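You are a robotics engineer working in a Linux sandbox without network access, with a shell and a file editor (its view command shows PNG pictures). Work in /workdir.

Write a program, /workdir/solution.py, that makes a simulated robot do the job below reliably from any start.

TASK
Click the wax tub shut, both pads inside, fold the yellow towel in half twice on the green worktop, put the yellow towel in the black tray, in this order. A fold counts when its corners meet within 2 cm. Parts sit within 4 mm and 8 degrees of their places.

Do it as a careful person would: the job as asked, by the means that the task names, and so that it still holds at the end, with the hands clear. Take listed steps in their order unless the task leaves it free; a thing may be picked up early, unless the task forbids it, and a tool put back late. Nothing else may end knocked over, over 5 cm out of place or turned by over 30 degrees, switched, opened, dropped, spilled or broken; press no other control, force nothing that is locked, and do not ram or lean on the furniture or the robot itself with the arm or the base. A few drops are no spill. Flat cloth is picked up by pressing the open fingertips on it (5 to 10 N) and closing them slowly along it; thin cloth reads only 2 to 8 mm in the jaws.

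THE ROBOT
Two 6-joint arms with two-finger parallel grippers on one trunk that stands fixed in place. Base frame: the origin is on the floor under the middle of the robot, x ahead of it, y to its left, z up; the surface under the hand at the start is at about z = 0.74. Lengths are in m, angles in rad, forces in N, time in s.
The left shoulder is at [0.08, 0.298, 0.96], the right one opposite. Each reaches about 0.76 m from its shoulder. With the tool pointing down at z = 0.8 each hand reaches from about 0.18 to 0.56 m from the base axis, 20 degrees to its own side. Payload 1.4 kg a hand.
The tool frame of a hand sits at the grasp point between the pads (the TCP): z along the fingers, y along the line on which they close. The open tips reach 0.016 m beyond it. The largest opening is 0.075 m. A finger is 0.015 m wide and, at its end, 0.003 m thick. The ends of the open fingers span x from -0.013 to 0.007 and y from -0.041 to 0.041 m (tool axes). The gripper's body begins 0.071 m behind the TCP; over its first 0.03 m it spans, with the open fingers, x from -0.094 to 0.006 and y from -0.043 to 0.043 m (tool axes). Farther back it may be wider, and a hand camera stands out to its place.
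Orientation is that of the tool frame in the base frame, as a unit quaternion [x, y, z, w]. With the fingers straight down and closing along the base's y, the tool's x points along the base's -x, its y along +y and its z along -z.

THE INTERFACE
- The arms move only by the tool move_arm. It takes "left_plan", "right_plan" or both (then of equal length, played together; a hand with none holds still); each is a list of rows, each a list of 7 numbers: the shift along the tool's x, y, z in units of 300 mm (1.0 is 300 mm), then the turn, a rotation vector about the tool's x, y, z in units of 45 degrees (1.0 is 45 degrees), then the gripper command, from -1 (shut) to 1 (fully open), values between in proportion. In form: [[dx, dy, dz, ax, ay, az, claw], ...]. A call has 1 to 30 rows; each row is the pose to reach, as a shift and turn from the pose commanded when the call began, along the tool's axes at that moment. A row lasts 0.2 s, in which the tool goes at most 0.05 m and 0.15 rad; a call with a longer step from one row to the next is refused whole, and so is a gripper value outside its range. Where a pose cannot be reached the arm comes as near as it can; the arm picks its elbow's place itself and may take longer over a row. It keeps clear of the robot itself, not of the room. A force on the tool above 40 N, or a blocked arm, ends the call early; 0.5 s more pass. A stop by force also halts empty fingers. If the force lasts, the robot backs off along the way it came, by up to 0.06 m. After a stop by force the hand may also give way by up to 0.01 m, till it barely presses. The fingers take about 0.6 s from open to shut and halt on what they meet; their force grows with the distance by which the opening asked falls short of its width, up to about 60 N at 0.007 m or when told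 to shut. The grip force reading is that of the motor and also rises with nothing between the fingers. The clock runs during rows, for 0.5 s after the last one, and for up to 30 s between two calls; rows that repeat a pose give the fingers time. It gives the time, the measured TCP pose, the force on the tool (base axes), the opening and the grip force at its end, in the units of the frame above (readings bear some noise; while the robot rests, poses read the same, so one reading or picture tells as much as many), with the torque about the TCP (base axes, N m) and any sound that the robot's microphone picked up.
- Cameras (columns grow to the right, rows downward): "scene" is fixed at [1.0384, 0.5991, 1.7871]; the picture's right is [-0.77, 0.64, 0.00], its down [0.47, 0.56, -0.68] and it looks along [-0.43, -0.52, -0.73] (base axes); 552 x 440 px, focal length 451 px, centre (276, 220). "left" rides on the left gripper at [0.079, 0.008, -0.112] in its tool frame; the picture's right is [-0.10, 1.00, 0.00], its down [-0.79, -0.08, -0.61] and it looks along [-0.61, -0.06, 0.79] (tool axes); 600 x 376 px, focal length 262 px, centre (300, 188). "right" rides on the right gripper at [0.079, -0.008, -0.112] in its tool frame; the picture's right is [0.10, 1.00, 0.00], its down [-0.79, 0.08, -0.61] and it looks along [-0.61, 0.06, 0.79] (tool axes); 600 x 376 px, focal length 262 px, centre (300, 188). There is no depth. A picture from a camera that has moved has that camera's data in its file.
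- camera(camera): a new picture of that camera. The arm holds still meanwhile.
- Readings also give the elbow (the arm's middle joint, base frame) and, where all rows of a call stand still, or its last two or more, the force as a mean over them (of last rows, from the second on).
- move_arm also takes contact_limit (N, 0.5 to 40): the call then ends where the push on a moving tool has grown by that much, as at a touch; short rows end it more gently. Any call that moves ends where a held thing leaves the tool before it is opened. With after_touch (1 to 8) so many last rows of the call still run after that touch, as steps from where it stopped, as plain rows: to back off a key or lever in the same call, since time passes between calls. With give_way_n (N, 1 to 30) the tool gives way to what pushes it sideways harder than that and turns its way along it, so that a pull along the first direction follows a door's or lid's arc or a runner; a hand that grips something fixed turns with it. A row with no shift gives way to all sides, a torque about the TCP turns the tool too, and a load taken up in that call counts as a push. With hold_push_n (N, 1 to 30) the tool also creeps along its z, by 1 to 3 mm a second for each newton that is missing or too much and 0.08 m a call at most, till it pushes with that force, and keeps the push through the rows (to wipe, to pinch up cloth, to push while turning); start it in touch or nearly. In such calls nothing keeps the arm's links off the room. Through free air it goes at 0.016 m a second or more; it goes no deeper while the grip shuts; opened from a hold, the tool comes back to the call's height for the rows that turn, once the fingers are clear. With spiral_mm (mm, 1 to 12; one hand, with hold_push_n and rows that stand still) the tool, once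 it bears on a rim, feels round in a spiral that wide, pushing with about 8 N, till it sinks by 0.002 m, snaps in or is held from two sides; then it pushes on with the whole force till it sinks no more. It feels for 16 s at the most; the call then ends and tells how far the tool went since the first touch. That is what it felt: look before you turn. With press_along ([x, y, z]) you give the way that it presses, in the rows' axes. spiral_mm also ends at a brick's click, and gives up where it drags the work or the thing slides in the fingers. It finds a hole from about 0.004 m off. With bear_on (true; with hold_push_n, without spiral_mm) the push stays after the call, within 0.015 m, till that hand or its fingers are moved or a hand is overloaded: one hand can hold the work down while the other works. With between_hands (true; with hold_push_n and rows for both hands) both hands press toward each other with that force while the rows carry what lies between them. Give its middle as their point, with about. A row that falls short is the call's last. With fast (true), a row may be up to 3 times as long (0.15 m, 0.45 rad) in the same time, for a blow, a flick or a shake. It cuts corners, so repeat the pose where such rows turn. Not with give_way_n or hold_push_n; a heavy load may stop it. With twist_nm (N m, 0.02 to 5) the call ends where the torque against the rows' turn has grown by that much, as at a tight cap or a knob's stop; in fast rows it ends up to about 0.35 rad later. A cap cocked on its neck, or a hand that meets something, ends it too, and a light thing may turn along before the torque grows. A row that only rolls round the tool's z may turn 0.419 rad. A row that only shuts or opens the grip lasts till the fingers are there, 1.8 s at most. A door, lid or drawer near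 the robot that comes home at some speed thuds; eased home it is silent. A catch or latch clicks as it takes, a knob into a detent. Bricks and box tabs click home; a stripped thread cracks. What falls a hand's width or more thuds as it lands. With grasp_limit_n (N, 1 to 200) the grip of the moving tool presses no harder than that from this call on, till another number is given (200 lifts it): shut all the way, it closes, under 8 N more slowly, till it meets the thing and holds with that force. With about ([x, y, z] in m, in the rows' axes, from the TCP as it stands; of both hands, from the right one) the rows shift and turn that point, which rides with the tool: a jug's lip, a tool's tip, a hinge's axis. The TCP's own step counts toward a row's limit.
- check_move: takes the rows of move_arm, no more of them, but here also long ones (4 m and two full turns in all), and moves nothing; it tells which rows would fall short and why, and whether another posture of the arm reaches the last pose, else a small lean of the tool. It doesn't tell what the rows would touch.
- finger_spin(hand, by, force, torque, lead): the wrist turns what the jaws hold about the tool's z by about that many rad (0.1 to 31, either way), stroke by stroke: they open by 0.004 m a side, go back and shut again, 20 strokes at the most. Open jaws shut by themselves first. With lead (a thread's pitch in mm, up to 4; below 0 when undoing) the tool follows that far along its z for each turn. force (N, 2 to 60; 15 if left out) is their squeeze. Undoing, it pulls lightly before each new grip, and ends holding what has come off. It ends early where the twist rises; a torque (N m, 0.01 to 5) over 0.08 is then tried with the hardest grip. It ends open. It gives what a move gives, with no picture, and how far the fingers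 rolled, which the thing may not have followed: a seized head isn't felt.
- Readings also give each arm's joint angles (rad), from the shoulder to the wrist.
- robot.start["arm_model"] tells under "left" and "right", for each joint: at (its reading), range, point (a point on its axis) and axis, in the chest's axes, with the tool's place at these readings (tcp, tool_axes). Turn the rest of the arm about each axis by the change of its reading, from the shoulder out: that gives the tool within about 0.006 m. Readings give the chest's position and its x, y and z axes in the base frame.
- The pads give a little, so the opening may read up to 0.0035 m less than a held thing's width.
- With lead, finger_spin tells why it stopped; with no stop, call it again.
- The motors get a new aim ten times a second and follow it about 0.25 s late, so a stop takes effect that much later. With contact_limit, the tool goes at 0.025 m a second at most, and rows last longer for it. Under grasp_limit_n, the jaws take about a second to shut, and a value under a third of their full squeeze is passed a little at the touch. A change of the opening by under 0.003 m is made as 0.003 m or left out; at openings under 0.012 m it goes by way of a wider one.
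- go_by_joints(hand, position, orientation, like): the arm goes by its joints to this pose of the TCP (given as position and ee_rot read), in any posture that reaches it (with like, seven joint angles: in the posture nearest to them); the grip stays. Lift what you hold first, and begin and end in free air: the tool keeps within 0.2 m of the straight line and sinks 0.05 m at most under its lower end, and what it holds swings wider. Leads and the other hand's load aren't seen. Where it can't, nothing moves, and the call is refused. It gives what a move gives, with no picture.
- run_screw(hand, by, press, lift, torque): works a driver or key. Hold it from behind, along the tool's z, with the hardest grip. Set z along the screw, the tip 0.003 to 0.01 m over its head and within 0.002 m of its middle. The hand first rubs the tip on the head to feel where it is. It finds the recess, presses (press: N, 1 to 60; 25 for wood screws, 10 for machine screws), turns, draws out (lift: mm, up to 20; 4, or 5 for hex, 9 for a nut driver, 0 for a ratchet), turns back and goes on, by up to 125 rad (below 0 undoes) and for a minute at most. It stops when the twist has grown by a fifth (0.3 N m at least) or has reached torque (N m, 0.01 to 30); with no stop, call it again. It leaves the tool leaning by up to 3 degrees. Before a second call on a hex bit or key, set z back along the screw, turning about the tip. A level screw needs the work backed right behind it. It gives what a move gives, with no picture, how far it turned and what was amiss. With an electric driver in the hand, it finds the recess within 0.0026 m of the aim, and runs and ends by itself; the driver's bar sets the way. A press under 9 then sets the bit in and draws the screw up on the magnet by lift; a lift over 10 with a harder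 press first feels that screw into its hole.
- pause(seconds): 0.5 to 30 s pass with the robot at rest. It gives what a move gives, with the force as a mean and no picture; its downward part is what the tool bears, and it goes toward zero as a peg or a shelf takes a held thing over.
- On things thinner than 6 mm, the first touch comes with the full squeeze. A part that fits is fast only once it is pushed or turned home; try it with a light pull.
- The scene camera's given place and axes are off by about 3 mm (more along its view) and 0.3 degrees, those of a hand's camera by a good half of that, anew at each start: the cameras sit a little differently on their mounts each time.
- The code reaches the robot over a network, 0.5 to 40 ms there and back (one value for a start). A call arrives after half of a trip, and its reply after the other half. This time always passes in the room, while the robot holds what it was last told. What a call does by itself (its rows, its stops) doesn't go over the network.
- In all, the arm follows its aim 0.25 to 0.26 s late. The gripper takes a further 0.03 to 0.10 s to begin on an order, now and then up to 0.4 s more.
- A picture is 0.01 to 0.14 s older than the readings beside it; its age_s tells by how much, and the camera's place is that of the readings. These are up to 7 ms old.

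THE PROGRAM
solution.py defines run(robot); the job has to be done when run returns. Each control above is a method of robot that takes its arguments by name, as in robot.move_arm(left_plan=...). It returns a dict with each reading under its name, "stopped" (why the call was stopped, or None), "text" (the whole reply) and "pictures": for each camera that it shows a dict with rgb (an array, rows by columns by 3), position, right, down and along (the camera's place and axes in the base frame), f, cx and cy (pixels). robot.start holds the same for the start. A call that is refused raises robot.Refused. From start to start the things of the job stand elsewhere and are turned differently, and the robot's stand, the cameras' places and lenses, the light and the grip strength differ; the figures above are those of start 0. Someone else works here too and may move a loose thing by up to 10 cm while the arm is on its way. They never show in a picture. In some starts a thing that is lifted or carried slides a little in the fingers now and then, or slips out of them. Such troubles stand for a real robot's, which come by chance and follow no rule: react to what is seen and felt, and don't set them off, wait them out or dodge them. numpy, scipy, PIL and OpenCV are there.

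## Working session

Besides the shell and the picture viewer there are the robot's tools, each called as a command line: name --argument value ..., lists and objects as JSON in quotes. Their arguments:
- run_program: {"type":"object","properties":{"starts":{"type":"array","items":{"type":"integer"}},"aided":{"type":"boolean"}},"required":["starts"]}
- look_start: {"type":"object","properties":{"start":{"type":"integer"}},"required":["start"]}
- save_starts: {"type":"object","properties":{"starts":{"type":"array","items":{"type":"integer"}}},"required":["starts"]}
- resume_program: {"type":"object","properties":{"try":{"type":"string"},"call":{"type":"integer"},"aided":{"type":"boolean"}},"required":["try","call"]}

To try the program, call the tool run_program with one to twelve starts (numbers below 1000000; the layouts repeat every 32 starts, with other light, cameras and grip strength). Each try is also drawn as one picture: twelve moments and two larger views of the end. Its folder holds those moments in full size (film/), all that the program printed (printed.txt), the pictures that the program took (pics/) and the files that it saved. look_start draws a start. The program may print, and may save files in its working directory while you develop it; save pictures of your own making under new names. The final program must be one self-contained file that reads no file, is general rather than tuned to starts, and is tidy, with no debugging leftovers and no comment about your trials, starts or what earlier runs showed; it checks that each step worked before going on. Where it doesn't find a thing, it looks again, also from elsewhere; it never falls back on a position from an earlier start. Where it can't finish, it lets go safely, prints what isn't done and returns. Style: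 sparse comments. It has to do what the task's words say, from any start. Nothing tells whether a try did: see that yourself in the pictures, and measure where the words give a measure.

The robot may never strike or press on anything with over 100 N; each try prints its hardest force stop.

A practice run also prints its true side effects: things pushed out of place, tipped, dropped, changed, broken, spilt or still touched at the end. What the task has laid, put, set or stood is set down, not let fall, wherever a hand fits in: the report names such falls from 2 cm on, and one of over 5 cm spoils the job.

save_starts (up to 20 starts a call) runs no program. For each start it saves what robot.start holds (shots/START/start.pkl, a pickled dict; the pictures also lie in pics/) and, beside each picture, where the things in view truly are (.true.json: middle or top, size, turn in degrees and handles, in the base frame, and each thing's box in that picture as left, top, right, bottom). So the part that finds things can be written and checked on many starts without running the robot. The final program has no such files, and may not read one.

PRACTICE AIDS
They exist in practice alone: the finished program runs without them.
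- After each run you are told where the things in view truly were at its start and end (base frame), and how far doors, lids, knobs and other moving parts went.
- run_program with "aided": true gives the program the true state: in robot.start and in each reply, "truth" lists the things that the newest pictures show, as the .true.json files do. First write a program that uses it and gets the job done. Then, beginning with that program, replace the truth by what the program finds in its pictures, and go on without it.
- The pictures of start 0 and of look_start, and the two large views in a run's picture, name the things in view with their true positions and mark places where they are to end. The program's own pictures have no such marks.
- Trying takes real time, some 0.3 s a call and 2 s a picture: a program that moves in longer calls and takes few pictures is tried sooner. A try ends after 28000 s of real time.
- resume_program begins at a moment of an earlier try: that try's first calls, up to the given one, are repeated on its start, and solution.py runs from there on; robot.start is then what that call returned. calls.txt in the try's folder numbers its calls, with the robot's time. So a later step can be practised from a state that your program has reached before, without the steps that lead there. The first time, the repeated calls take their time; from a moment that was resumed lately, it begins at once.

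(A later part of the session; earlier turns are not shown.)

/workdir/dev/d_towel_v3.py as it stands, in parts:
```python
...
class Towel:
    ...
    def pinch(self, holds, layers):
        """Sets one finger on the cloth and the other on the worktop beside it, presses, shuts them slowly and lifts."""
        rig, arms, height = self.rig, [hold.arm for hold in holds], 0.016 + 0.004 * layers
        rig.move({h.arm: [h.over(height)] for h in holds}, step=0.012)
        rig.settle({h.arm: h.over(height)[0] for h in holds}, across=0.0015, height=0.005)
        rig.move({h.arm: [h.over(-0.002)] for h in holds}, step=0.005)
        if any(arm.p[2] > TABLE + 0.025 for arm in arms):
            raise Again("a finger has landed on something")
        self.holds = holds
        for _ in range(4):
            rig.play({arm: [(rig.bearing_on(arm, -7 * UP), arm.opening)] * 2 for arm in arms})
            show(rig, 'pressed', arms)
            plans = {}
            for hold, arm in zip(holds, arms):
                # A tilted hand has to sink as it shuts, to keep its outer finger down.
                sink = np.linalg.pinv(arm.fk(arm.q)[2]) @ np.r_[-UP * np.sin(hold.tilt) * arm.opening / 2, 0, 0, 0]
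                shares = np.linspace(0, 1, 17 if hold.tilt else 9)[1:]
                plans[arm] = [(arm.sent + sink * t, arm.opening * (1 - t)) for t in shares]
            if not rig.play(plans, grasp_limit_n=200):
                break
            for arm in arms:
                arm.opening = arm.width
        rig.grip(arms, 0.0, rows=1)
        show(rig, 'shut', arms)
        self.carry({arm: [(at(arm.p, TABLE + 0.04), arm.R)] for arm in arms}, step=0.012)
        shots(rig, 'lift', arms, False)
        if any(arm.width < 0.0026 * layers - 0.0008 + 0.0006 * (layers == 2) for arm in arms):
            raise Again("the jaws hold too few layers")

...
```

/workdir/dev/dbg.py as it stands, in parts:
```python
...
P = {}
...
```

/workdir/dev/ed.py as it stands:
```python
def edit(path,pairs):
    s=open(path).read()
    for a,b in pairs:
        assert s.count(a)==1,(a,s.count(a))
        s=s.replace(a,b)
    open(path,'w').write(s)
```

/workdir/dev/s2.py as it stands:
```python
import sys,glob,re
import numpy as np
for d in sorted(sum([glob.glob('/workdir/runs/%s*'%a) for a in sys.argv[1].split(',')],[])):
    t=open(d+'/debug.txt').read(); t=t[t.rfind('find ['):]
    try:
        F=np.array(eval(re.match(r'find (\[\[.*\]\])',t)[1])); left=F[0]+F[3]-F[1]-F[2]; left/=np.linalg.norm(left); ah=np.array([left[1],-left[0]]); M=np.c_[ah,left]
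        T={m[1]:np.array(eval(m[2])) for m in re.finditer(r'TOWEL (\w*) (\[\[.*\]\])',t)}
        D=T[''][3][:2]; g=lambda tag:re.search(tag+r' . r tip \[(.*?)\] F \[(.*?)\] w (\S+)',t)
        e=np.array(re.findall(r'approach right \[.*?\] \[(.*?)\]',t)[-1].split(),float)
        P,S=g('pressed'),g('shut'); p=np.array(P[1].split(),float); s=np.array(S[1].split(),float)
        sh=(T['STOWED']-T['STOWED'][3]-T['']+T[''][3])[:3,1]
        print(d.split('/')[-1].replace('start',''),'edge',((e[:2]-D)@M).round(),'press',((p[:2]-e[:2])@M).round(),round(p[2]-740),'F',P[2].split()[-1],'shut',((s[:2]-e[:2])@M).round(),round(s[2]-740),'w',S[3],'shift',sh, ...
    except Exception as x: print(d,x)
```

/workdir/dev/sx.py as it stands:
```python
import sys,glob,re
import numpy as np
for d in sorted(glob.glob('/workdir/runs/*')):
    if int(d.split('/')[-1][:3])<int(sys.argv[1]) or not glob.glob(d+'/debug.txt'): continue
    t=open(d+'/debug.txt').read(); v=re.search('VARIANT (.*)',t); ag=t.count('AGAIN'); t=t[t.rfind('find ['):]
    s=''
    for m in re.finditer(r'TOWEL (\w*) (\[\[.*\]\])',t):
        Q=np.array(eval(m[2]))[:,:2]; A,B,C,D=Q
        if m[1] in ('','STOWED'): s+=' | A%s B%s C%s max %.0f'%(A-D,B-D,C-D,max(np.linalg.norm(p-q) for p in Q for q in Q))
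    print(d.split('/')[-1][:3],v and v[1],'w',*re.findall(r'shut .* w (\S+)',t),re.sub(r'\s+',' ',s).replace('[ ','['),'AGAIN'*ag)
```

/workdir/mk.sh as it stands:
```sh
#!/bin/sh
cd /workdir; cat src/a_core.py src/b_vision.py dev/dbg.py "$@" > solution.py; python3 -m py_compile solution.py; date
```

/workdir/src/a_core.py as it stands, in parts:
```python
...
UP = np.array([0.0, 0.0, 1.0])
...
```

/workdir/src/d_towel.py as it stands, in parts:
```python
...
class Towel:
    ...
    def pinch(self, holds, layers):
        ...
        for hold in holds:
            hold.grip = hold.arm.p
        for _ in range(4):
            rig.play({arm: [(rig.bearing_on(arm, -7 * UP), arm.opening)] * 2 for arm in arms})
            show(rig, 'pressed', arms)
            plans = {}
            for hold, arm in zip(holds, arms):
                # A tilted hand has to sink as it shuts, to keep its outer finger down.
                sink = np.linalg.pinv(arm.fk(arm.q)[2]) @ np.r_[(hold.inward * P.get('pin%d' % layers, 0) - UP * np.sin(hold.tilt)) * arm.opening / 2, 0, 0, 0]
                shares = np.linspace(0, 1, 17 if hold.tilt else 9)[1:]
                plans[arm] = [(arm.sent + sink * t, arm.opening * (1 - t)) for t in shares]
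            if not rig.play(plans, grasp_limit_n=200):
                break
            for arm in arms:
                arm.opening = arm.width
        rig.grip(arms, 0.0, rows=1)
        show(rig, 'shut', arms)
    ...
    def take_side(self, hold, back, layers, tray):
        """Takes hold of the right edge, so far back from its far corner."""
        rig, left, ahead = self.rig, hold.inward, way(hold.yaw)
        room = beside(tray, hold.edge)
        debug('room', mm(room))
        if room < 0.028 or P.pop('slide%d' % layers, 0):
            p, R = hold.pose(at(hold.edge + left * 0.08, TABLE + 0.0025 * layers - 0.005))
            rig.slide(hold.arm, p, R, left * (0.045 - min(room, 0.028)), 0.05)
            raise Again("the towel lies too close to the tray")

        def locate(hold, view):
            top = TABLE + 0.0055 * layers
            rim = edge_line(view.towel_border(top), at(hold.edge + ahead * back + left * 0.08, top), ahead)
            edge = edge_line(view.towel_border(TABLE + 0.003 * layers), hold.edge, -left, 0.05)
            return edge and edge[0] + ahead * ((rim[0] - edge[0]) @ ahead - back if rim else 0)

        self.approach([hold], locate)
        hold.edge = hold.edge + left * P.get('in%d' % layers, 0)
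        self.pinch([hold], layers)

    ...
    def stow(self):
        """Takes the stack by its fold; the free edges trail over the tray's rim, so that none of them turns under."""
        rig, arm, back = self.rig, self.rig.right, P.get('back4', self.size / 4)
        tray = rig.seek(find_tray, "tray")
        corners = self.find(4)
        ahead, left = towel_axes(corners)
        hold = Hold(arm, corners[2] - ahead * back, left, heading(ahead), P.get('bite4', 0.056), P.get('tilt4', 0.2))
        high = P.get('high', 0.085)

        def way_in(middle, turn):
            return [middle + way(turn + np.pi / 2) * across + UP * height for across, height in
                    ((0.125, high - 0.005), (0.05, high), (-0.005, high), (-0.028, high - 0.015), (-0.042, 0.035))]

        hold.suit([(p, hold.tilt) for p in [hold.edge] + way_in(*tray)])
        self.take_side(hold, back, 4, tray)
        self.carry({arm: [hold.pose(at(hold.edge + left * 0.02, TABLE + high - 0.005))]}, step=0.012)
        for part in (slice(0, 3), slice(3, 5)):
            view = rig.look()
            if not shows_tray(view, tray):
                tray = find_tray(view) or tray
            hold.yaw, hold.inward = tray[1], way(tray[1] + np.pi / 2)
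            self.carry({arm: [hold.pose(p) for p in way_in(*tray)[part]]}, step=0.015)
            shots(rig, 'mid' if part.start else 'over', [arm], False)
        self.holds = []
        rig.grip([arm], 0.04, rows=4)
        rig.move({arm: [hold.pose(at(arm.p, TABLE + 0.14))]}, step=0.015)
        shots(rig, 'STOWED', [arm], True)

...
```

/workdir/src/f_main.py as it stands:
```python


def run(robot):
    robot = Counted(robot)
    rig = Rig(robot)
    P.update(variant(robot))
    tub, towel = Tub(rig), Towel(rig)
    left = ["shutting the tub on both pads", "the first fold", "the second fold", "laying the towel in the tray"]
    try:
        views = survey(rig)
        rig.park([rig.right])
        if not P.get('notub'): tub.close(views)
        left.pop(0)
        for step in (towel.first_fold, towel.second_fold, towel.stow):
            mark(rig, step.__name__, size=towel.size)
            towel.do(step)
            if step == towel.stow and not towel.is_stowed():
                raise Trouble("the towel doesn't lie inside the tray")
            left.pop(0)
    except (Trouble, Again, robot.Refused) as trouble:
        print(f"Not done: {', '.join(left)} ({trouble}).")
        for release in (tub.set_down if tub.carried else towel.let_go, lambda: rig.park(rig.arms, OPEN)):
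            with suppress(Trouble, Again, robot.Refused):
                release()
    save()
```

resume_program --try "046_start153" --call 74 --aided true

```text
start 153: the program ran to its end; ended at 116 s after 26 calls; force stops 0; side effects: none; picture: runs/047_start153/film.png
truly, at the start (base frame, m): wax tub middle [0.28, 0.436, 0.772], turned 178.0 degrees; wax pad middle [0.26, 0.353, 0.748], turned -156.0 degrees; wax pad middle [0.464, 0.279, 0.748], turned 74.0 degrees; tub lid middle [0.328, 0.258, 0.747], turned -83.0 degrees; yellow towel middle [0.516, -0.026, 0.744], its own corners [[0.319, 0.12, 0.744], [0.36, -0.22, 0.743], [0.715, -0.181, 0.745], [0.67, 0.172, 0.744]], 97% lying open; green worktop top [0.552, -0.05, 0.74], turned -90.0 degrees; black tray top [0.41, -0.4, 0.744], turned -90.0 degrees
truly, at the end (base frame, m): wax tub middle [0.28, 0.436, 0.772], turned 178.0 degrees; wax pad middle [0.26, 0.353, 0.748], turned -156.0 degrees; wax pad middle [0.464, 0.279, 0.748], turned 74.0 degrees; tub lid middle [0.328, 0.258, 0.747], turned -83.0 degrees; yellow towel middle [0.413, -0.402, 0.757], its own corners [[0.496, -0.32, 0.752], [0.503, -0.318, 0.755], [0.502, -0.33, 0.765], [0.496, -0.31, 0.747]], 25% lying open; green worktop top [0.552, -0.05, 0.74], turned -90.0 degrees; black tray top [0.41, -0.4, 0.744], turned -90.0 degrees; black tray middle [0.41, -0.4, 0.76], turned -90.0 degrees
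```

resume_program --try "046_start153" --call 74 --aided true

```text
start 153: the program ran to its end; ended at 118 s after 27 calls; force stops 0; side effects: none; picture: runs/048_start153/film.png
truly, at the start (base frame, m): wax tub middle [0.28, 0.436, 0.772], turned 178.0 degrees; wax pad middle [0.26, 0.353, 0.748], turned -156.0 degrees; wax pad middle [0.464, 0.279, 0.748], turned 74.0 degrees; tub lid middle [0.328, 0.258, 0.747], turned -83.0 degrees; yellow towel middle [0.516, -0.026, 0.744], its own corners [[0.319, 0.12, 0.744], [0.36, -0.22, 0.743], [0.715, -0.181, 0.745], [0.67, 0.172, 0.744]], 97% lying open; green worktop top [0.552, -0.05, 0.74], turned -90.0 degrees; black tray top [0.41, -0.4, 0.744], turned -90.0 degrees
truly, at the end (base frame, m): wax tub middle [0.28, 0.436, 0.772], turned 178.0 degrees; wax pad middle [0.26, 0.353, 0.748], turned -156.0 degrees; wax pad middle [0.464, 0.279, 0.748], turned 74.0 degrees; tub lid middle [0.328, 0.258, 0.747], turned -83.0 degrees; yellow towel middle [0.411, -0.401, 0.757], its own corners [[0.496, -0.321, 0.752], [0.502, -0.319, 0.756], [0.501, -0.331, 0.765], [0.498, -0.31, 0.747]], 25% lying open; green worktop top [0.552, -0.05, 0.74], turned -90.0 degrees; black tray top [0.41, -0.4, 0.744], turned -90.0 degrees; black tray middle [0.41, -0.4, 0.76], turned -90.0 degrees
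```

resume_program --try "046_start153" --call 74 --aided true

```text
start 153: the program ran to its end; ended at 118 s after 27 calls; force stops 0; side effects: none; picture: runs/049_start153/film.png
truly, at the start (base frame, m): wax tub middle [0.28, 0.436, 0.772], turned 178.0 degrees; wax pad middle [0.26, 0.353, 0.748], turned -156.0 degrees; wax pad middle [0.464, 0.279, 0.748], turned 74.0 degrees; tub lid middle [0.328, 0.258, 0.747], turned -83.0 degrees; yellow towel middle [0.516, -0.026, 0.744], its own corners [[0.319, 0.12, 0.744], [0.36, -0.22, 0.743], [0.715, -0.181, 0.745], [0.67, 0.172, 0.744]], 97% lying open; green worktop top [0.552, -0.05, 0.74], turned -90.0 degrees; black tray top [0.41, -0.4, 0.744], turned -90.0 degrees
truly, at the end (base frame, m): wax tub middle [0.28, 0.436, 0.772], turned 178.0 degrees; wax pad middle [0.26, 0.353, 0.748], turned -156.0 degrees; wax pad middle [0.464, 0.279, 0.748], turned 74.0 degrees; tub lid middle [0.328, 0.258, 0.747], turned -83.0 degrees; yellow towel middle [0.411, -0.4, 0.757], its own corners [[0.495, -0.318, 0.752], [0.501, -0.317, 0.756], [0.501, -0.33, 0.765], [0.496, -0.309, 0.747]], 25% lying open; green worktop top [0.552, -0.05, 0.74], turned -90.0 degrees; black tray top [0.41, -0.4, 0.744], turned -90.0 degrees; black tray middle [0.41, -0.4, 0.76], turned -90.0 degrees
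```

resume_program --try "046_start153" --call 74 --aided true

```text
start 153: the program ran to its end; ended at 117 s after 26 calls; force stops 0; side effects: none; picture: runs/050_start153/film.png
truly, at the start (base frame, m): wax tub middle [0.28, 0.436, 0.772], turned 178.0 degrees; wax pad middle [0.26, 0.353, 0.748], turned -156.0 degrees; wax pad middle [0.464, 0.279, 0.748], turned 74.0 degrees; tub lid middle [0.328, 0.258, 0.747], turned -83.0 degrees; yellow towel middle [0.516, -0.026, 0.744], its own corners [[0.319, 0.12, 0.744], [0.36, -0.22, 0.743], [0.715, -0.181, 0.745], [0.67, 0.172, 0.744]], 97% lying open; green worktop top [0.552, -0.05, 0.74], turned -90.0 degrees; black tray top [0.41, -0.4, 0.744], turned -90.0 degrees
truly, at the end (base frame, m): wax tub middle [0.28, 0.436, 0.772], turned 178.0 degrees; wax pad middle [0.26, 0.353, 0.748], turned -156.0 degrees; wax pad middle [0.464, 0.279, 0.748], turned 74.0 degrees; tub lid middle [0.328, 0.258, 0.747], turned -83.0 degrees; yellow towel middle [0.411, -0.397, 0.757], its own corners [[0.492, -0.315, 0.753], [0.499, -0.312, 0.755], [0.499, -0.325, 0.765], [0.495, -0.302, 0.748]], 26% lying open; green worktop top [0.552, -0.05, 0.74], turned -90.0 degrees; black tray top [0.41, -0.4, 0.744], turned -90.0 degrees; black tray middle [0.41, -0.4, 0.76], turned -90.0 degrees
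```

resume_program --try "046_start153" --call 74 --aided true

```text
start 153: the program ran to its end; ended at 117 s after 26 calls; force stops 0; side effects: none; picture: runs/051_start153/film.png
truly, at the start (base frame, m): wax tub middle [0.28, 0.436, 0.772], turned 178.0 degrees; wax pad middle [0.26, 0.353, 0.748], turned -156.0 degrees; wax pad middle [0.464, 0.279, 0.748], turned 74.0 degrees; tub lid middle [0.328, 0.258, 0.747], turned -83.0 degrees; yellow towel middle [0.516, -0.026, 0.744], its own corners [[0.319, 0.12, 0.744], [0.36, -0.22, 0.743], [0.715, -0.181, 0.745], [0.67, 0.172, 0.744]], 97% lying open; green worktop top [0.552, -0.05, 0.74], turned -90.0 degrees; black tray top [0.41, -0.4, 0.744], turned -90.0 degrees
truly, at the end (base frame, m): wax tub middle [0.28, 0.436, 0.772], turned 178.0 degrees; wax pad middle [0.26, 0.353, 0.748], turned -156.0 degrees; wax pad middle [0.464, 0.279, 0.748], turned 74.0 degrees; tub lid middle [0.328, 0.258, 0.747], turned -83.0 degrees; yellow towel middle [0.41, -0.402, 0.756], its own corners [[0.493, -0.316, 0.752], [0.499, -0.313, 0.755], [0.499, -0.328, 0.765], [0.495, -0.319, 0.747]], 26% lying open; green worktop top [0.552, -0.05, 0.74], turned -90.0 degrees; black tray top [0.41, -0.4, 0.744], turned -90.0 degrees; black tray middle [0.41, -0.4, 0.76], turned -90.0 degrees
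```

```bash
cd /workdir; python3 dev/sx.py 47; python3 dev/s2.py 047,048,049,050,051
```

```text
047 046_start153 pin4=.7 w 10.9  | A[-4 3] B[-3 5] C[-4 -6] max 11 | A[0 -10] B[7 -8] C[6 -20] max 21 
048 046_start153 in4=.003 w 11.8  | A[-4 3] B[-3 5] C[-4 -6] max 11 | A[-2 -11] B[4 -9] C[3 -21] max 21 
049 046_start153 bite4=.061 w 11.0  | A[-4 3] B[-3 5] C[-4 -6] max 11 | A[-1 -9] B[5 -8] C[5 -21] max 22 
050 046_start153 tilt4=.1 w 11.8  | A[-4 3] B[-3 5] C[-4 -6] max 11 | A[-3 -13] B[4 -10] C[4 -23] max 23 
051 046_start153 tilt4=.28 w 13.4  | A[-4 3] B[-3 5] C[-4 -6] max 11 | A[-2 3] B[4 6] C[4 -9] max 15 
047_153 edge [ -89. -181.] press [-2. 23.] 5 F 9.1 shut [-3. 42.] 9 w 10.9 shift [-13 -13 -14] drag -15.0 stops 0
048_153 edge [ -90. -181.] press [-1. 26.] 5 F 8.9 shut [-1. 38.] 8 w 11.8 shift [-14 -14 -15] drag -15.0 stops 0
049_153 edge [ -90. -181.] press [-1. 26.] 6 F 10.4 shut [-2. 36.] 10 w 11.0 shift [-12 -13 -15] drag -19.0 stops 0
050_153 edge [ -90. -181.] press [-3. 24.] 6 F 8.6 shut [-3. 36.] 8 w 11.8 shift [-16 -15 -17] drag -16.0 stops 0
051_153 edge [ -90. -181.] press [-2. 23.] 7 F 8.9 shut [-3. 34.] 8 w 13.4 shift [ 0  1 -3] drag -18.0 stops 0
```

```bash
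cd /workdir; printf '%s\n' "tilt4=.28" "tilt4=.28" "tilt4=.28" "tilt4=.28" "tilt4=.28" "tilt4=.28" > dev/queue.txt
```

```text
(no output)
```

resume_program --try "046_start159" --call 84 --aided true

```text
start 159: the program ran to its end; ended at 135 s after 28 calls; force stops 0; side effects: none; picture: runs/052_start159/film.png
truly, at the start (base frame, m): wax tub middle [0.368, 0.225, 0.772], turned -10.0 degrees; wax pad middle [0.62, 0.329, 0.748], turned -20.0 degrees; wax pad middle [0.517, 0.229, 0.748], turned 91.0 degrees; tub lid middle [0.566, 0.424, 0.747], turned 30.0 degrees; yellow towel middle [0.558, -0.002, 0.744], its own corners [[0.361, 0.144, 0.744], [0.402, -0.197, 0.743], [0.757, -0.157, 0.745], [0.711, 0.196, 0.744]], 98% lying open; green worktop top [0.652, -0.05, 0.74], turned -90.0 degrees; black tray top [0.51, -0.4, 0.744], turned -90.0 degrees
truly, at the end (base frame, m): wax tub middle [0.368, 0.225, 0.772], turned -10.0 degrees; wax pad middle [0.62, 0.329, 0.748], turned -20.0 degrees; wax pad middle [0.517, 0.229, 0.748], turned 91.0 degrees; tub lid middle [0.566, 0.424, 0.747], turned 30.0 degrees; yellow towel middle [0.517, -0.389, 0.756], its own corners [[0.603, -0.308, 0.752], [0.609, -0.305, 0.757], [0.607, -0.315, 0.766], [0.605, -0.309, 0.747]], 25% lying open; green worktop top [0.652, -0.05, 0.74], turned -90.0 degrees; black tray top [0.51, -0.4, 0.744], turned -90.0 degrees; black tray middle [0.51, -0.4, 0.76], turned -90.0 degrees
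```

resume_program --try "039_start154" --call 78 --aided true

```text
start 154: the program ran to its end; ended at 147 s after 46 calls; force stops 0; side effects: none; picture: runs/053_start154/film.png
truly, at the start (base frame, m): wax tub middle [0.566, 0.531, 0.772], turned 18.0 degrees; wax pad middle [0.428, 0.481, 0.748], turned -167.0 degrees; wax pad middle [0.462, 0.326, 0.748], turned 41.0 degrees; tub lid middle [0.33, 0.576, 0.747], turned -132.0 degrees; yellow towel middle [0.452, 0.058, 0.744], its own corners [[0.254, 0.202, 0.744], [0.298, -0.138, 0.743], [0.652, -0.095, 0.745], [0.604, 0.258, 0.744]], 98% lying open; green worktop top [0.552, 0.05, 0.74], turned -90.0 degrees; black tray top [0.41, -0.3, 0.744], turned -90.0 degrees; black tray middle [0.41, -0.3, 0.76], turned -90.0 degrees
truly, at the end (base frame, m): wax tub middle [0.566, 0.531, 0.772], turned 18.0 degrees; wax pad middle [0.428, 0.481, 0.748], turned -167.0 degrees; wax pad middle [0.462, 0.326, 0.748], turned 41.0 degrees; tub lid middle [0.33, 0.576, 0.747], turned -132.0 degrees; yellow towel middle [0.422, -0.299, 0.756], its own corners [[0.51, -0.215, 0.752], [0.516, -0.217, 0.757], [0.51, -0.226, 0.766], [0.511, -0.219, 0.747]], 26% lying open; green worktop top [0.552, 0.05, 0.74], turned -90.0 degrees; black tray top [0.41, -0.3, 0.744], turned -90.0 degrees; black tray middle [0.41, -0.3, 0.76], turned -90.0 degrees
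```

resume_program --try "039_start157" --call 81 --aided true

```text
start 157: the program ran to its end; ended at 131 s after 27 calls; force stops 0; side effects: none; picture: runs/054_start157/film.png
truly, at the start (base frame, m): wax tub middle [0.272, 0.275, 0.772], turned 92.0 degrees; wax pad middle [0.361, 0.343, 0.748], turned -69.0 degrees; wax pad middle [0.405, 0.44, 0.748], turned 161.0 degrees; tub lid middle [0.303, 0.457, 0.747], turned -2.0 degrees; yellow towel middle [0.467, 0.083, 0.744], its own corners [[0.27, 0.229, 0.744], [0.311, -0.111, 0.743], [0.666, -0.072, 0.745], [0.621, 0.281, 0.744]], 98% lying open; green worktop top [0.502, 0.05, 0.74], turned -90.0 degrees; black tray top [0.36, -0.3, 0.744], turned -90.0 degrees; black tray middle [0.36, -0.3, 0.76], turned -90.0 degrees
truly, at the end (base frame, m): wax tub middle [0.272, 0.275, 0.772], turned 92.0 degrees; wax pad middle [0.361, 0.343, 0.748], turned -69.0 degrees; wax pad middle [0.405, 0.44, 0.748], turned 161.0 degrees; tub lid middle [0.303, 0.457, 0.747], turned -2.0 degrees; yellow towel middle [0.363, -0.295, 0.756], its own corners [[0.444, -0.205, 0.752], [0.458, -0.223, 0.747], [0.459, -0.229, 0.761], [0.447, -0.206, 0.747]], 26% lying open; green worktop top [0.502, 0.05, 0.74], turned -90.0 degrees; black tray top [0.36, -0.3, 0.744], turned -90.0 degrees; black tray middle [0.36, -0.3, 0.76], turned -90.0 degrees
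```

resume_program --try "038_start148" --call 190 --aided true

```text
start 148: the program ran to its end; ended at 234 s after 26 calls; force stops 0; side effects: none; picture: runs/055_start148/film.png
truly, at the start (base frame, m): wax tub middle [0.353, 0.288, 0.772], turned -43.0 degrees; wax pad middle [0.306, 0.179, 0.748], turned -144.0 degrees; wax pad middle [0.528, 0.341, 0.748], turned 2.0 degrees; tub lid middle [0.339, 0.379, 0.747], turned -93.0 degrees; yellow towel middle [0.458, -0.028, 0.744], its own corners [[0.264, 0.123, 0.744], [0.298, -0.219, 0.743], [0.653, -0.187, 0.745], [0.616, 0.166, 0.744]], 97% lying open; green worktop top [0.552, -0.05, 0.74], turned -90.0 degrees; black tray top [0.41, -0.4, 0.744], turned -90.0 degrees; black tray middle [0.41, -0.4, 0.76], turned -90.0 degrees
truly, at the end (base frame, m): wax tub middle [0.354, 0.288, 0.772], turned -43.0 degrees; tub lid middle [0.354, 0.288, 0.799], turned -131.0 degrees; yellow towel middle [0.412, -0.393, 0.756], its own corners [[0.5, -0.31, 0.753], [0.51, -0.325, 0.749], [0.513, -0.337, 0.762], [0.506, -0.311, 0.748]], 26% lying open; green worktop top [0.552, -0.05, 0.74], turned -90.0 degrees; black tray top [0.41, -0.4, 0.744], turned -90.0 degrees; black tray middle [0.41, -0.4, 0.76], turned -90.0 degrees
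```

resume_program --try "046_start132" --call 80 --aided true

```text
start 132: the program ran to its end; ended at 112 s after 26 calls; force stops 0; side effects: none; picture: runs/056_start132/film.png
truly, at the start (base frame, m): wax tub middle [0.419, 0.174, 0.772], turned 169.0 degrees; wax pad middle [0.602, 0.212, 0.748], turned 180.0 degrees; wax pad middle [0.515, 0.113, 0.748], turned 36.0 degrees; tub lid middle [0.298, 0.3, 0.747], turned 16.0 degrees; yellow towel middle [0.476, -0.146, 0.744], its own corners [[0.281, 0.003, 0.744], [0.318, -0.339, 0.743], [0.673, -0.303, 0.745], [0.632, 0.05, 0.744]], 98% lying open; green worktop top [0.602, -0.15, 0.74], turned -90.0 degrees; black tray top [0.46, -0.5, 0.744], turned -90.0 degrees; red tray middle [0.36, 0.76, 0.753], turned -90.0 degrees
truly, at the end (base frame, m): wax tub middle [0.419, 0.174, 0.772], turned 169.0 degrees; wax pad middle [0.602, 0.212, 0.748], turned 180.0 degrees; wax pad middle [0.515, 0.113, 0.748], turned 36.0 degrees; tub lid middle [0.298, 0.3, 0.747], turned 16.0 degrees; yellow towel middle [0.466, -0.497, 0.756], its own corners [[0.556, -0.411, 0.753], [0.539, -0.406, 0.759], [0.551, -0.422, 0.764], [0.56, -0.412, 0.747]], 26% lying open; green worktop top [0.602, -0.15, 0.74], turned -90.0 degrees; black tray top [0.46, -0.5, 0.744], turned -90.0 degrees; black tray middle [0.46, -0.5, 0.76], turned -90.0 degrees; red tray middle [0.36, 0.76, 0.753], turned -90.0 degrees
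```

resume_program --try "046_start151" --call 74 --aided true

```text
start 151: the program ran to its end; ended at 115 s after 27 calls; force stops 0; side effects: none; picture: runs/057_start151/film.png
truly, at the start (base frame, m): wax tub middle [0.305, 0.269, 0.772], turned 70.0 degrees; wax pad middle [0.513, 0.287, 0.748], turned 16.0 degrees; wax pad middle [0.473, 0.436, 0.748], turned 115.0 degrees; tub lid middle [0.309, 0.426, 0.747], turned -157.0 degrees; yellow towel middle [0.521, 0.004, 0.744], its own corners [[0.313, 0.134, 0.744], [0.381, -0.202, 0.743], [0.731, -0.135, 0.745], [0.659, 0.213, 0.744]], 98% lying open; green worktop top [0.552, 0.0, 0.74], turned -90.0 degrees; black tray top [0.41, -0.35, 0.744], turned -90.0 degrees; black tray middle [0.41, -0.35, 0.76], turned -90.0 degrees
truly, at the end (base frame, m): wax tub middle [0.305, 0.269, 0.772], turned 70.0 degrees; wax pad middle [0.513, 0.287, 0.748], turned 16.0 degrees; wax pad middle [0.473, 0.436, 0.748], turned 115.0 degrees; tub lid middle [0.309, 0.426, 0.747], turned -157.0 degrees; yellow towel middle [0.416, -0.35, 0.756], its own corners [[0.499, -0.263, 0.752], [0.505, -0.261, 0.756], [0.504, -0.275, 0.765], [0.498, -0.262, 0.747]], 26% lying open; green worktop top [0.552, 0.0, 0.74], turned -90.0 degrees; black tray top [0.41, -0.35, 0.744], turned -90.0 degrees; black tray middle [0.41, -0.35, 0.76], turned -90.0 degrees
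```

```bash
cd /workdir; python3 dev/sx.py 52; python3 dev/s2.py 052,053,054,055,056,057
```

```text
052 046_start159 tilt4=.28 w 13.5  | A[-4 3] B[-4 6] C[-8 -2] max 9 | A[-2 1] B[4 4] C[2 -6] max 10 
053 039_start154 tilt4=.28 w 15.0  | A[-5 7] B[-5 7] C[-16 -2] max 16 | A[-1 4] B[5 2] C[-1 -7] max 11 AGAIN
054 039_start157 tilt4=.28 w 10.6  | A[-5 5] B[10 -9] C[2 -12] max 21 | A[-3 1] B[11 -17] C[12 -23] max 28 
055 038_start148 tilt4=.28 w 12.6  | A[-11 6] B[-6 0] C[-4 -14] max 21 | A[-6 1] B[4 -14] C[7 -26] max 30 
056 046_start132 tilt4=.28 w 9.9  | A[-4 2] B[-23 5] C[-13 -3] max 24 | A[-4 1] B[-21 6] C[-9 -10] max 22 
057 046_start151 tilt4=.28 w 13.0  | A[-1 4] B[-5 7] C[-12 -5] max 14 | A[1 -1] B[7 1] C[6 -13] max 14 
052_159 edge [ -90. -179.] press [-3. 23.] 9 F 12. shut [-5. 31.] 9 w 13.5 shift [-2 -2 -4] drag -15.0 stops 0
053_154 edge [ -99. -172.] press [-3. 22.] 7 F 10.5 shut [-3. 30.] 6 w 15.0 shift [-3 -5 -5] drag -23.0 stops 0
054_157 edge [ -89. -176.] press [-2. 22.] 8 F 9.1 shut [-3. 29.] 9 w 10.6 shift [ -4  -8 -11] drag -17.0 stops 0
055_148 edge [ -91. -181.] press [-3. 22.] 7 F 10.3 shut [-6. 30.] 9 w 12.6 shift [ -5 -14 -12] drag -17.0 stops 0
056_132 edge [ -96. -177.] press [-3. 23.] 10 F 11. shut [-3. 34.] 10 w 9.9 shift [-1  1 -7] drag -8.0 stops 0
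057_151 edge [ -93. -176.] press [-2. 23.] 5 F 9.9 shut [-3. 30.] 5 w 13.0 shift [-5 -6 -8] drag -18.0 stops 0
```

```bash
cd /workdir; grep -E 'AGAIN|shut|lift |STOP' runs/053_start154/debug.txt | cut -c1-150; python3 - <<'E'
exec(open('dev/ed.py').read())
edit('src/d_towel.py',[
('''np.r_[(hold.inward * P.get('pin%d' % layers, 0) - UP * np.sin(hold.tilt)) * arm.opening / 2, 0, 0, 0]''','''np.r_[-UP * np.sin(hold.tilt) * arm.opening / 2, 0, 0, 0]'''),
("        hold.edge = hold.edge + left * P.get('in%d' % layers, 0)\n",""),
("P.get('bite4', 0.056), P.get('tilt4', 0.2)","P.get('bite4', 0.058), P.get('tilt4', 0.26)"),
])
E
```

```text
 103.9 shut | r tip [428.2 -68.  748.3] F [-0.1 -0.1  4.9] w 9.3 g 44
 105.2 lift | r tip [425.  -69.3 774.6] F [-0.7 -0.4 -1.8] w 9.0 g 43
 105.2    TOWEL lift [[504, 84, 746], [504, 84, 755], [493, 76, 762], [509, 77, 744]] 0.806 0.23
 105.2 AGAIN the jaws hold too few layers
 129.6 shut | r tip [422.6 -76.3 746.1] F [-0.5 -1.3  4.1] w 15.0 g 46
 130.9 lift | r tip [419.4 -76.9 776.3] F [-1.1 -0.1 -2.2] w 14.7 g 45
 130.9    TOWEL lift [[508, 61, 746], [509, 60, 755], [497, 53, 762], [512, 53, 743]] 0.81 0.22
```

```bash
cd /workdir; grep -l 'slipped' runs/*/debug.txt runs/*/printed.txt 2>/dev/null | tr '\n' ' '; echo "{'all': {}}" > dev/variants.txt; ./mk.sh src/c_tub.py src/d_towel.py src/e_survey.py src/f_main.py
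```

```text
runs/030_start1/debug.txt runs/031_start12/debug.txt runs/033_start9/debug.txt runs/036_start130/debug.txt runs/013_start10/printed.txt runs/014_start2/printed.txt runs/014_start26/printed.txt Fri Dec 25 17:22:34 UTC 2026
```

run_program --starts '[160,161,162,163,164,165,166,167,168,169,170,171]' --aided true

```text
start 160: the program ran to its end; ended at 213 s after 201 calls; force stops 0; side effects: none; picture: runs/058_start160/film.png
truly, at the start (base frame, m): wax tub middle [0.521, 0.421, 0.772], turned -122.0 degrees; wax pad middle [0.546, 0.19, 0.748], turned -23.0 degrees; wax pad middle [0.328, 0.357, 0.748], turned 1.0 degrees; tub lid middle [0.442, 0.223, 0.747], turned 128.0 degrees; yellow towel middle [0.498, -0.047, 0.744], its own corners [[0.304, 0.104, 0.744], [0.338, -0.238, 0.743], [0.693, -0.206, 0.745], [0.656, 0.148, 0.744]], 97% lying open; green worktop top [0.602, -0.05, 0.74], turned -90.0 degrees; black tray top [0.46, -0.4, 0.744], turned -90.0 degrees; black tray middle [0.46, -0.4, 0.76], turned -90.0 degrees
truly, at the end (base frame, m): wax tub middle [0.519, 0.421, 0.772], turned -123.0 degrees; tub lid middle [0.519, 0.421, 0.799], turned 75.0 degrees; yellow towel middle [0.465, -0.4, 0.756], its own corners [[0.554, -0.32, 0.753], [0.558, -0.317, 0.758], [0.558, -0.329, 0.764], [0.554, -0.321, 0.747]], 26% lying open; green worktop top [0.602, -0.05, 0.74], turned -90.0 degrees; black tray top [0.46, -0.4, 0.744], turned -90.0 degrees; black tray middle [0.46, -0.4, 0.76], turned -90.0 degrees

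start 161: the program ran to its end; ended at 270 s after 230 calls; force stops 0; side effects: none; picture: runs/058_start161/film.png
truly, at the start (base frame, m): wax tub middle [0.474, 0.49, 0.772], turned -164.0 degrees; wax pad middle [0.36, 0.364, 0.748], turned -97.0 degrees; wax pad middle [0.516, 0.244, 0.748], turned 112.0 degrees; tub lid middle [0.497, 0.383, 0.747], turned -170.0 degrees; yellow towel middle [0.548, 0.026, 0.744], its own corners [[0.344, 0.162, 0.744], [0.402, -0.176, 0.743], [0.754, -0.119, 0.745], [0.692, 0.231, 0.744]], 98% lying open; green worktop top [0.652, 0.0, 0.74], turned -90.0 degrees; black tray top [0.51, -0.35, 0.744], turned -90.0 degrees
truly, at the end (base frame, m): wax tub middle [0.472, 0.488, 0.772], turned -164.0 degrees; tub lid middle [0.472, 0.488, 0.799], turned -156.0 degrees; yellow towel middle [0.514, -0.355, 0.756], its own corners [[0.596, -0.271, 0.752], [0.594, -0.259, 0.754], [0.598, -0.273, 0.765], [0.598, -0.27, 0.747]], 26% lying open; green worktop top [0.652, 0.0, 0.74], turned -90.0 degrees; black tray top [0.51, -0.35, 0.744], turned -90.0 degrees; black tray middle [0.51, -0.35, 0.76], turned -90.0 degrees

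start 162: the program ran to its end; ended at 240 s after 223 calls; force stops 0; side effects: none; picture: runs/058_start162/film.png
truly, at the start (base frame, m): wax tub middle [0.426, 0.425, 0.772], turned 135.0 degrees; wax pad middle [0.539, 0.415, 0.748], turned 43.0 degrees; wax pad middle [0.638, 0.208, 0.748], turned -52.0 degrees; tub lid middle [0.418, 0.275, 0.747], turned 55.0 degrees; yellow towel middle [0.516, -0.048, 0.744], its own corners [[0.322, 0.102, 0.744], [0.357, -0.24, 0.743], [0.712, -0.206, 0.745], [0.673, 0.147, 0.744]], 98% lying open; green worktop top [0.602, -0.05, 0.74], turned -90.0 degrees; black tray top [0.46, -0.4, 0.744], turned -90.0 degrees
truly, at the end (base frame, m): wax tub middle [0.424, 0.427, 0.772], turned 134.0 degrees; tub lid middle [0.424, 0.427, 0.799], turned 78.0 degrees; yellow towel middle [0.461, -0.393, 0.757], its own corners [[0.549, -0.317, 0.752], [0.552, -0.306, 0.756], [0.554, -0.319, 0.764], [0.55, -0.314, 0.747]], 26% lying open; green worktop top [0.602, -0.05, 0.74], turned -90.0 degrees; black tray top [0.46, -0.4, 0.744], turned -90.0 degrees; black tray middle [0.46, -0.4, 0.76], turned -90.0 degrees

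start 163: the program ran to its end; ended at 227 s after 221 calls; force stops 0; side effects: none; picture: runs/058_start163/film.png
truly, at the start (base frame, m): wax tub middle [0.405, 0.176, 0.772], turned 116.0 degrees; wax pad middle [0.29, 0.117, 0.748], turned -167.0 degrees; wax pad middle [0.628, 0.195, 0.748], turned -116.0 degrees; tub lid middle [0.517, 0.326, 0.747], turned -112.0 degrees; yellow towel middle [0.489, -0.134, 0.744], its own corners [[0.281, -0.003, 0.744], [0.348, -0.34, 0.743], [0.699, -0.273, 0.745], [0.627, 0.075, 0.744]], 98% lying open; green worktop top [0.602, -0.15, 0.74], turned -90.0 degrees; black tray top [0.46, -0.5, 0.744], turned -90.0 degrees
truly, at the end (base frame, m): wax tub middle [0.444, 0.235, 0.772], turned 117.0 degrees; tub lid middle [0.444, 0.235, 0.799], turned -124.0 degrees; yellow towel middle [0.467, -0.496, 0.756], its own corners [[0.551, -0.413, 0.752], [0.555, -0.407, 0.755], [0.555, -0.421, 0.766], [0.554, -0.413, 0.747]], 25% lying open; green worktop top [0.602, -0.15, 0.74], turned -90.0 degrees; black tray top [0.46, -0.5, 0.744], turned -90.0 degrees; black tray middle [0.46, -0.5, 0.76], turned -90.0 degrees

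start 164: the program ran to its end; ended at 236 s after 222 calls; force stops 0; side effects: none; picture: runs/058_start164/film.png
truly, at the start (base frame, m): wax tub middle [0.419, 0.174, 0.772], turned 169.0 degrees; wax pad middle [0.602, 0.212, 0.748], turned 180.0 degrees; wax pad middle [0.515, 0.113, 0.748], turned 36.0 degrees; tub lid middle [0.298, 0.3, 0.747], turned 16.0 degrees; yellow towel middle [0.476, -0.146, 0.744], its own corners [[0.281, 0.003, 0.744], [0.318, -0.339, 0.743], [0.673, -0.303, 0.745], [0.632, 0.05, 0.744]], 98% lying open; green worktop top [0.602, -0.15, 0.74], turned -90.0 degrees; black tray top [0.46, -0.5, 0.744], turned -90.0 degrees; red tray middle [0.36, 0.76, 0.753], turned -90.0 degrees; black tray middle [0.46, -0.5, 0.76], turned -90.0 degrees
truly, at the end (base frame, m): wax tub middle [0.418, 0.174, 0.772], turned 169.0 degrees; tub lid middle [0.418, 0.174, 0.799], turned -4.0 degrees; yellow towel middle [0.46, -0.501, 0.756], its own corners [[0.547, -0.416, 0.752], [0.543, -0.408, 0.755], [0.544, -0.42, 0.765], [0.546, -0.419, 0.747]], 25% lying open; green worktop top [0.602, -0.15, 0.74], turned -90.0 degrees; black tray top [0.46, -0.5, 0.744], turned -90.0 degrees; black tray middle [0.46, -0.5, 0.76], turned -90.0 degrees

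start 165: the program ran to its end; ended at 236 s after 221 calls; force stops 0; side effects: none; picture: runs/058_start165/film.png
truly, at the start (base frame, m): wax tub middle [0.343, 0.304, 0.772], turned -173.0 degrees; wax pad middle [0.528, 0.32, 0.748], turned 60.0 degrees; wax pad middle [0.434, 0.446, 0.748], turned -103.0 degrees; tub lid middle [0.209, 0.316, 0.747], turned -86.0 degrees; yellow towel middle [0.45, 0.013, 0.744], its own corners [[0.25, 0.155, 0.744], [0.299, -0.185, 0.743], [0.652, -0.137, 0.745], [0.599, 0.214, 0.744]], 98% lying open; green worktop top [0.502, 0.0, 0.74], turned -90.0 degrees; black tray top [0.36, -0.35, 0.744], turned -90.0 degrees; black tray middle [0.36, -0.35, 0.76], turned -90.0 degrees
truly, at the end (base frame, m): wax tub middle [0.342, 0.304, 0.772], turned -173.0 degrees; tub lid middle [0.342, 0.304, 0.799], turned -92.0 degrees; yellow towel middle [0.43, -0.044, 0.753], its own corners [[0.498, 0.05, 0.747], [0.502, 0.057, 0.749], [0.497, 0.051, 0.761], [0.503, 0.045, 0.743]], 26% lying open; green worktop top [0.502, 0.0, 0.74], turned -90.0 degrees; black tray top [0.36, -0.35, 0.744], turned -90.0 degrees; black tray middle [0.36, -0.35, 0.76], turned -90.0 degrees
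Not done: laying the towel in the tray (the towel isn't where it was seen).

start 166: the program ran to its end; ended at 300 s after 264 calls; force stops 0; side effects: none; picture: runs/058_start166/film.png
truly, at the start (base frame, m): wax tub middle [0.393, 0.368, 0.772], turned -162.0 degrees; wax pad middle [0.691, 0.274, 0.748], turned 167.0 degrees; wax pad middle [0.41, 0.271, 0.748], turned 81.0 degrees; tub lid middle [0.443, 0.183, 0.747], turned 58.0 degrees; yellow towel middle [0.58, -0.044, 0.744], its own corners [[0.381, 0.1, 0.744], [0.426, -0.24, 0.743], [0.781, -0.196, 0.745], [0.731, 0.156, 0.744]], 98% lying open; green worktop top [0.652, -0.05, 0.74], turned -90.0 degrees; black tray top [0.51, -0.4, 0.744], turned -90.0 degrees
truly, at the end (base frame, m): wax tub middle [0.393, 0.368, 0.772], turned -162.0 degrees; tub lid middle [0.393, 0.368, 0.799], turned 86.0 degrees; yellow towel middle [0.517, -0.407, 0.757], its own corners [[0.607, -0.336, 0.752], [0.606, -0.318, 0.752], [0.616, -0.341, 0.763], [0.61, -0.339, 0.747]], 26% lying open; green worktop top [0.652, -0.05, 0.74], turned -90.0 degrees; black tray top [0.51, -0.4, 0.744], turned -90.0 degrees; black tray middle [0.51, -0.4, 0.76], turned -90.0 degrees

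start 167: the program ran to its end; ended at 238 s after 224 calls; force stops 0; side effects: none; picture: runs/058_start167/film.png
truly, at the start (base frame, m): wax tub middle [0.348, 0.074, 0.772], turned -9.0 degrees; wax pad middle [0.602, 0.16, 0.748], turned -11.0 degrees; wax pad middle [0.492, 0.323, 0.748], turned -154.0 degrees; tub lid middle [0.326, 0.177, 0.747], turned -41.0 degrees; yellow towel middle [0.472, -0.128, 0.744], its own corners [[0.272, 0.014, 0.744], [0.32, -0.326, 0.743], [0.674, -0.278, 0.745], [0.621, 0.073, 0.744]], 98% lying open; green worktop top [0.602, -0.15, 0.74], turned -90.0 degrees; black tray top [0.46, -0.5, 0.744], turned -90.0 degrees
truly, at the end (base frame, m): wax tub middle [0.347, 0.077, 0.772], turned -8.0 degrees; tub lid middle [0.347, 0.077, 0.799], turned -95.0 degrees; yellow towel middle [0.464, -0.503, 0.756], its own corners [[0.54, -0.413, 0.752], [0.551, -0.414, 0.751], [0.553, -0.425, 0.764], [0.542, -0.415, 0.747]], 27% lying open; green worktop top [0.602, -0.15, 0.74], turned -90.0 degrees; black tray top [0.46, -0.5, 0.744], turned -90.0 degrees; black tray middle [0.46, -0.5, 0.76], turned -90.0 degrees

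start 168: the program ran to its end; ended at 232 s after 218 calls; force stops 0; side effects: none; picture: runs/058_start168/film.png
truly, at the start (base frame, m): wax tub middle [0.557, 0.339, 0.772], turned 72.0 degrees; wax pad middle [0.404, 0.113, 0.748], turned 67.0 degrees; wax pad middle [0.491, 0.164, 0.748], turned -9.0 degrees; tub lid middle [0.35, 0.249, 0.747], turned 66.0 degrees; yellow towel middle [0.513, -0.146, 0.744], its own corners [[0.32, 0.005, 0.744], [0.352, -0.336, 0.743], [0.708, -0.306, 0.745], [0.672, 0.048, 0.744]], 97% lying open; green worktop top [0.602, -0.15, 0.74], turned -90.0 degrees; black tray top [0.46, -0.5, 0.744], turned -90.0 degrees; red tray middle [0.36, 0.76, 0.753], turned -90.0 degrees
truly, at the end (base frame, m): wax tub middle [0.559, 0.339, 0.772], turned 73.0 degrees; tub lid middle [0.559, 0.339, 0.799], turned 0.0 degrees; yellow towel middle [0.472, -0.507, 0.756], its own corners [[0.559, -0.423, 0.753], [0.548, -0.409, 0.755], [0.554, -0.426, 0.764], [0.558, -0.424, 0.747]], 26% lying open; green worktop top [0.602, -0.15, 0.74], turned -90.0 degrees; black tray top [0.46, -0.5, 0.744], turned -90.0 degrees; black tray middle [0.46, -0.5, 0.76], turned -90.0 degrees

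start 169: the program ran to its end; ended at 241 s after 222 calls; force stops 0; side effects: none; picture: runs/058_start169/film.png
truly, at the start (base frame, m): wax tub middle [0.337, 0.311, 0.772], turned 58.0 degrees; wax pad middle [0.194, 0.422, 0.748], turned -1.0 degrees; wax pad middle [0.479, 0.297, 0.748], turned -117.0 degrees; tub lid middle [0.306, 0.437, 0.747], turned -92.0 degrees; yellow towel middle [0.501, 0.014, 0.744], its own corners [[0.3, 0.155, 0.744], [0.351, -0.185, 0.743], [0.704, -0.135, 0.745], [0.649, 0.216, 0.744]], 97% lying open; green worktop top [0.502, 0.0, 0.74], turned -90.0 degrees; black tray top [0.36, -0.35, 0.744], turned -90.0 degrees
truly, at the end (base frame, m): wax tub middle [0.416, 0.29, 0.772], turned 58.0 degrees; tub lid middle [0.416, 0.29, 0.799], turned -123.0 degrees; yellow towel middle [0.359, -0.352, 0.756], its own corners [[0.442, -0.268, 0.752], [0.449, -0.265, 0.756], [0.451, -0.276, 0.763], [0.443, -0.267, 0.747]], 26% lying open; green worktop top [0.502, 0.0, 0.74], turned -90.0 degrees; black tray top [0.36, -0.35, 0.744], turned -90.0 degrees; black tray middle [0.36, -0.35, 0.76], turned -90.0 degrees

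start 170: the program ran to its end; ended at 314 s after 307 calls; force stops 0; side effects: none; picture: runs/058_start170/film.png
truly, at the start (base frame, m): wax tub middle [0.26, 0.135, 0.772], turned 89.0 degrees; wax pad middle [0.366, 0.168, 0.748], turned 50.0 degrees; wax pad middle [0.507, 0.201, 0.748], turned -69.0 degrees; tub lid middle [0.209, 0.361, 0.747], turned -91.0 degrees; yellow towel middle [0.499, -0.065, 0.744], its own corners [[0.315, 0.097, 0.744], [0.327, -0.246, 0.743], [0.684, -0.236, 0.745], [0.669, 0.119, 0.744]], 98% lying open; green worktop top [0.502, -0.1, 0.74], turned -90.0 degrees; black tray top [0.36, -0.45, 0.744], turned -90.0 degrees; black tray middle [0.36, -0.45, 0.76], turned -90.0 degrees
truly, at the end (base frame, m): wax tub middle [0.254, 0.137, 0.772], turned 89.0 degrees; tub lid middle [0.254, 0.137, 0.799], turned -152.0 degrees; yellow towel middle [0.365, -0.447, 0.756], its own corners [[0.448, -0.363, 0.752], [0.453, -0.359, 0.756], [0.455, -0.374, 0.765], [0.45, -0.361, 0.747]], 26% lying open; green worktop top [0.502, -0.1, 0.74], turned -90.0 degrees; black tray top [0.36, -0.45, 0.744], turned -90.0 degrees; black tray middle [0.36, -0.45, 0.76], turned -90.0 degrees

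start 171: the program ran to its end; ended at 223 s after 209 calls; force stops 0; side effects: none; picture: runs/058_start171/film.png
truly, at the start (base frame, m): wax tub middle [0.314, 0.168, 0.772], turned -32.0 degrees; wax pad middle [0.527, 0.285, 0.748], turned -125.0 degrees; wax pad middle [0.435, 0.248, 0.748], turned 85.0 degrees; tub lid middle [0.469, 0.447, 0.747], turned 31.0 degrees; yellow towel middle [0.502, -0.023, 0.744], its own corners [[0.306, 0.124, 0.744], [0.345, -0.217, 0.743], [0.7, -0.179, 0.745], [0.656, 0.174, 0.744]], 98% lying open; green worktop top [0.552, -0.05, 0.74], turned -90.0 degrees; black tray top [0.41, -0.4, 0.744], turned -90.0 degrees; black tray middle [0.41, -0.4, 0.76], turned -90.0 degrees
truly, at the end (base frame, m): wax tub middle [0.316, 0.168, 0.772], turned -32.0 degrees; tub lid middle [0.316, 0.168, 0.799], turned -17.0 degrees; yellow towel middle [0.418, -0.409, 0.756], its own corners [[0.509, -0.331, 0.752], [0.513, -0.326, 0.757], [0.511, -0.339, 0.765], [0.506, -0.331, 0.747]], 26% lying open; green worktop top [0.552, -0.05, 0.74], turned -90.0 degrees; black tray top [0.41, -0.4, 0.744], turned -90.0 degrees; black tray middle [0.41, -0.4, 0.76], turned -90.0 degrees
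```

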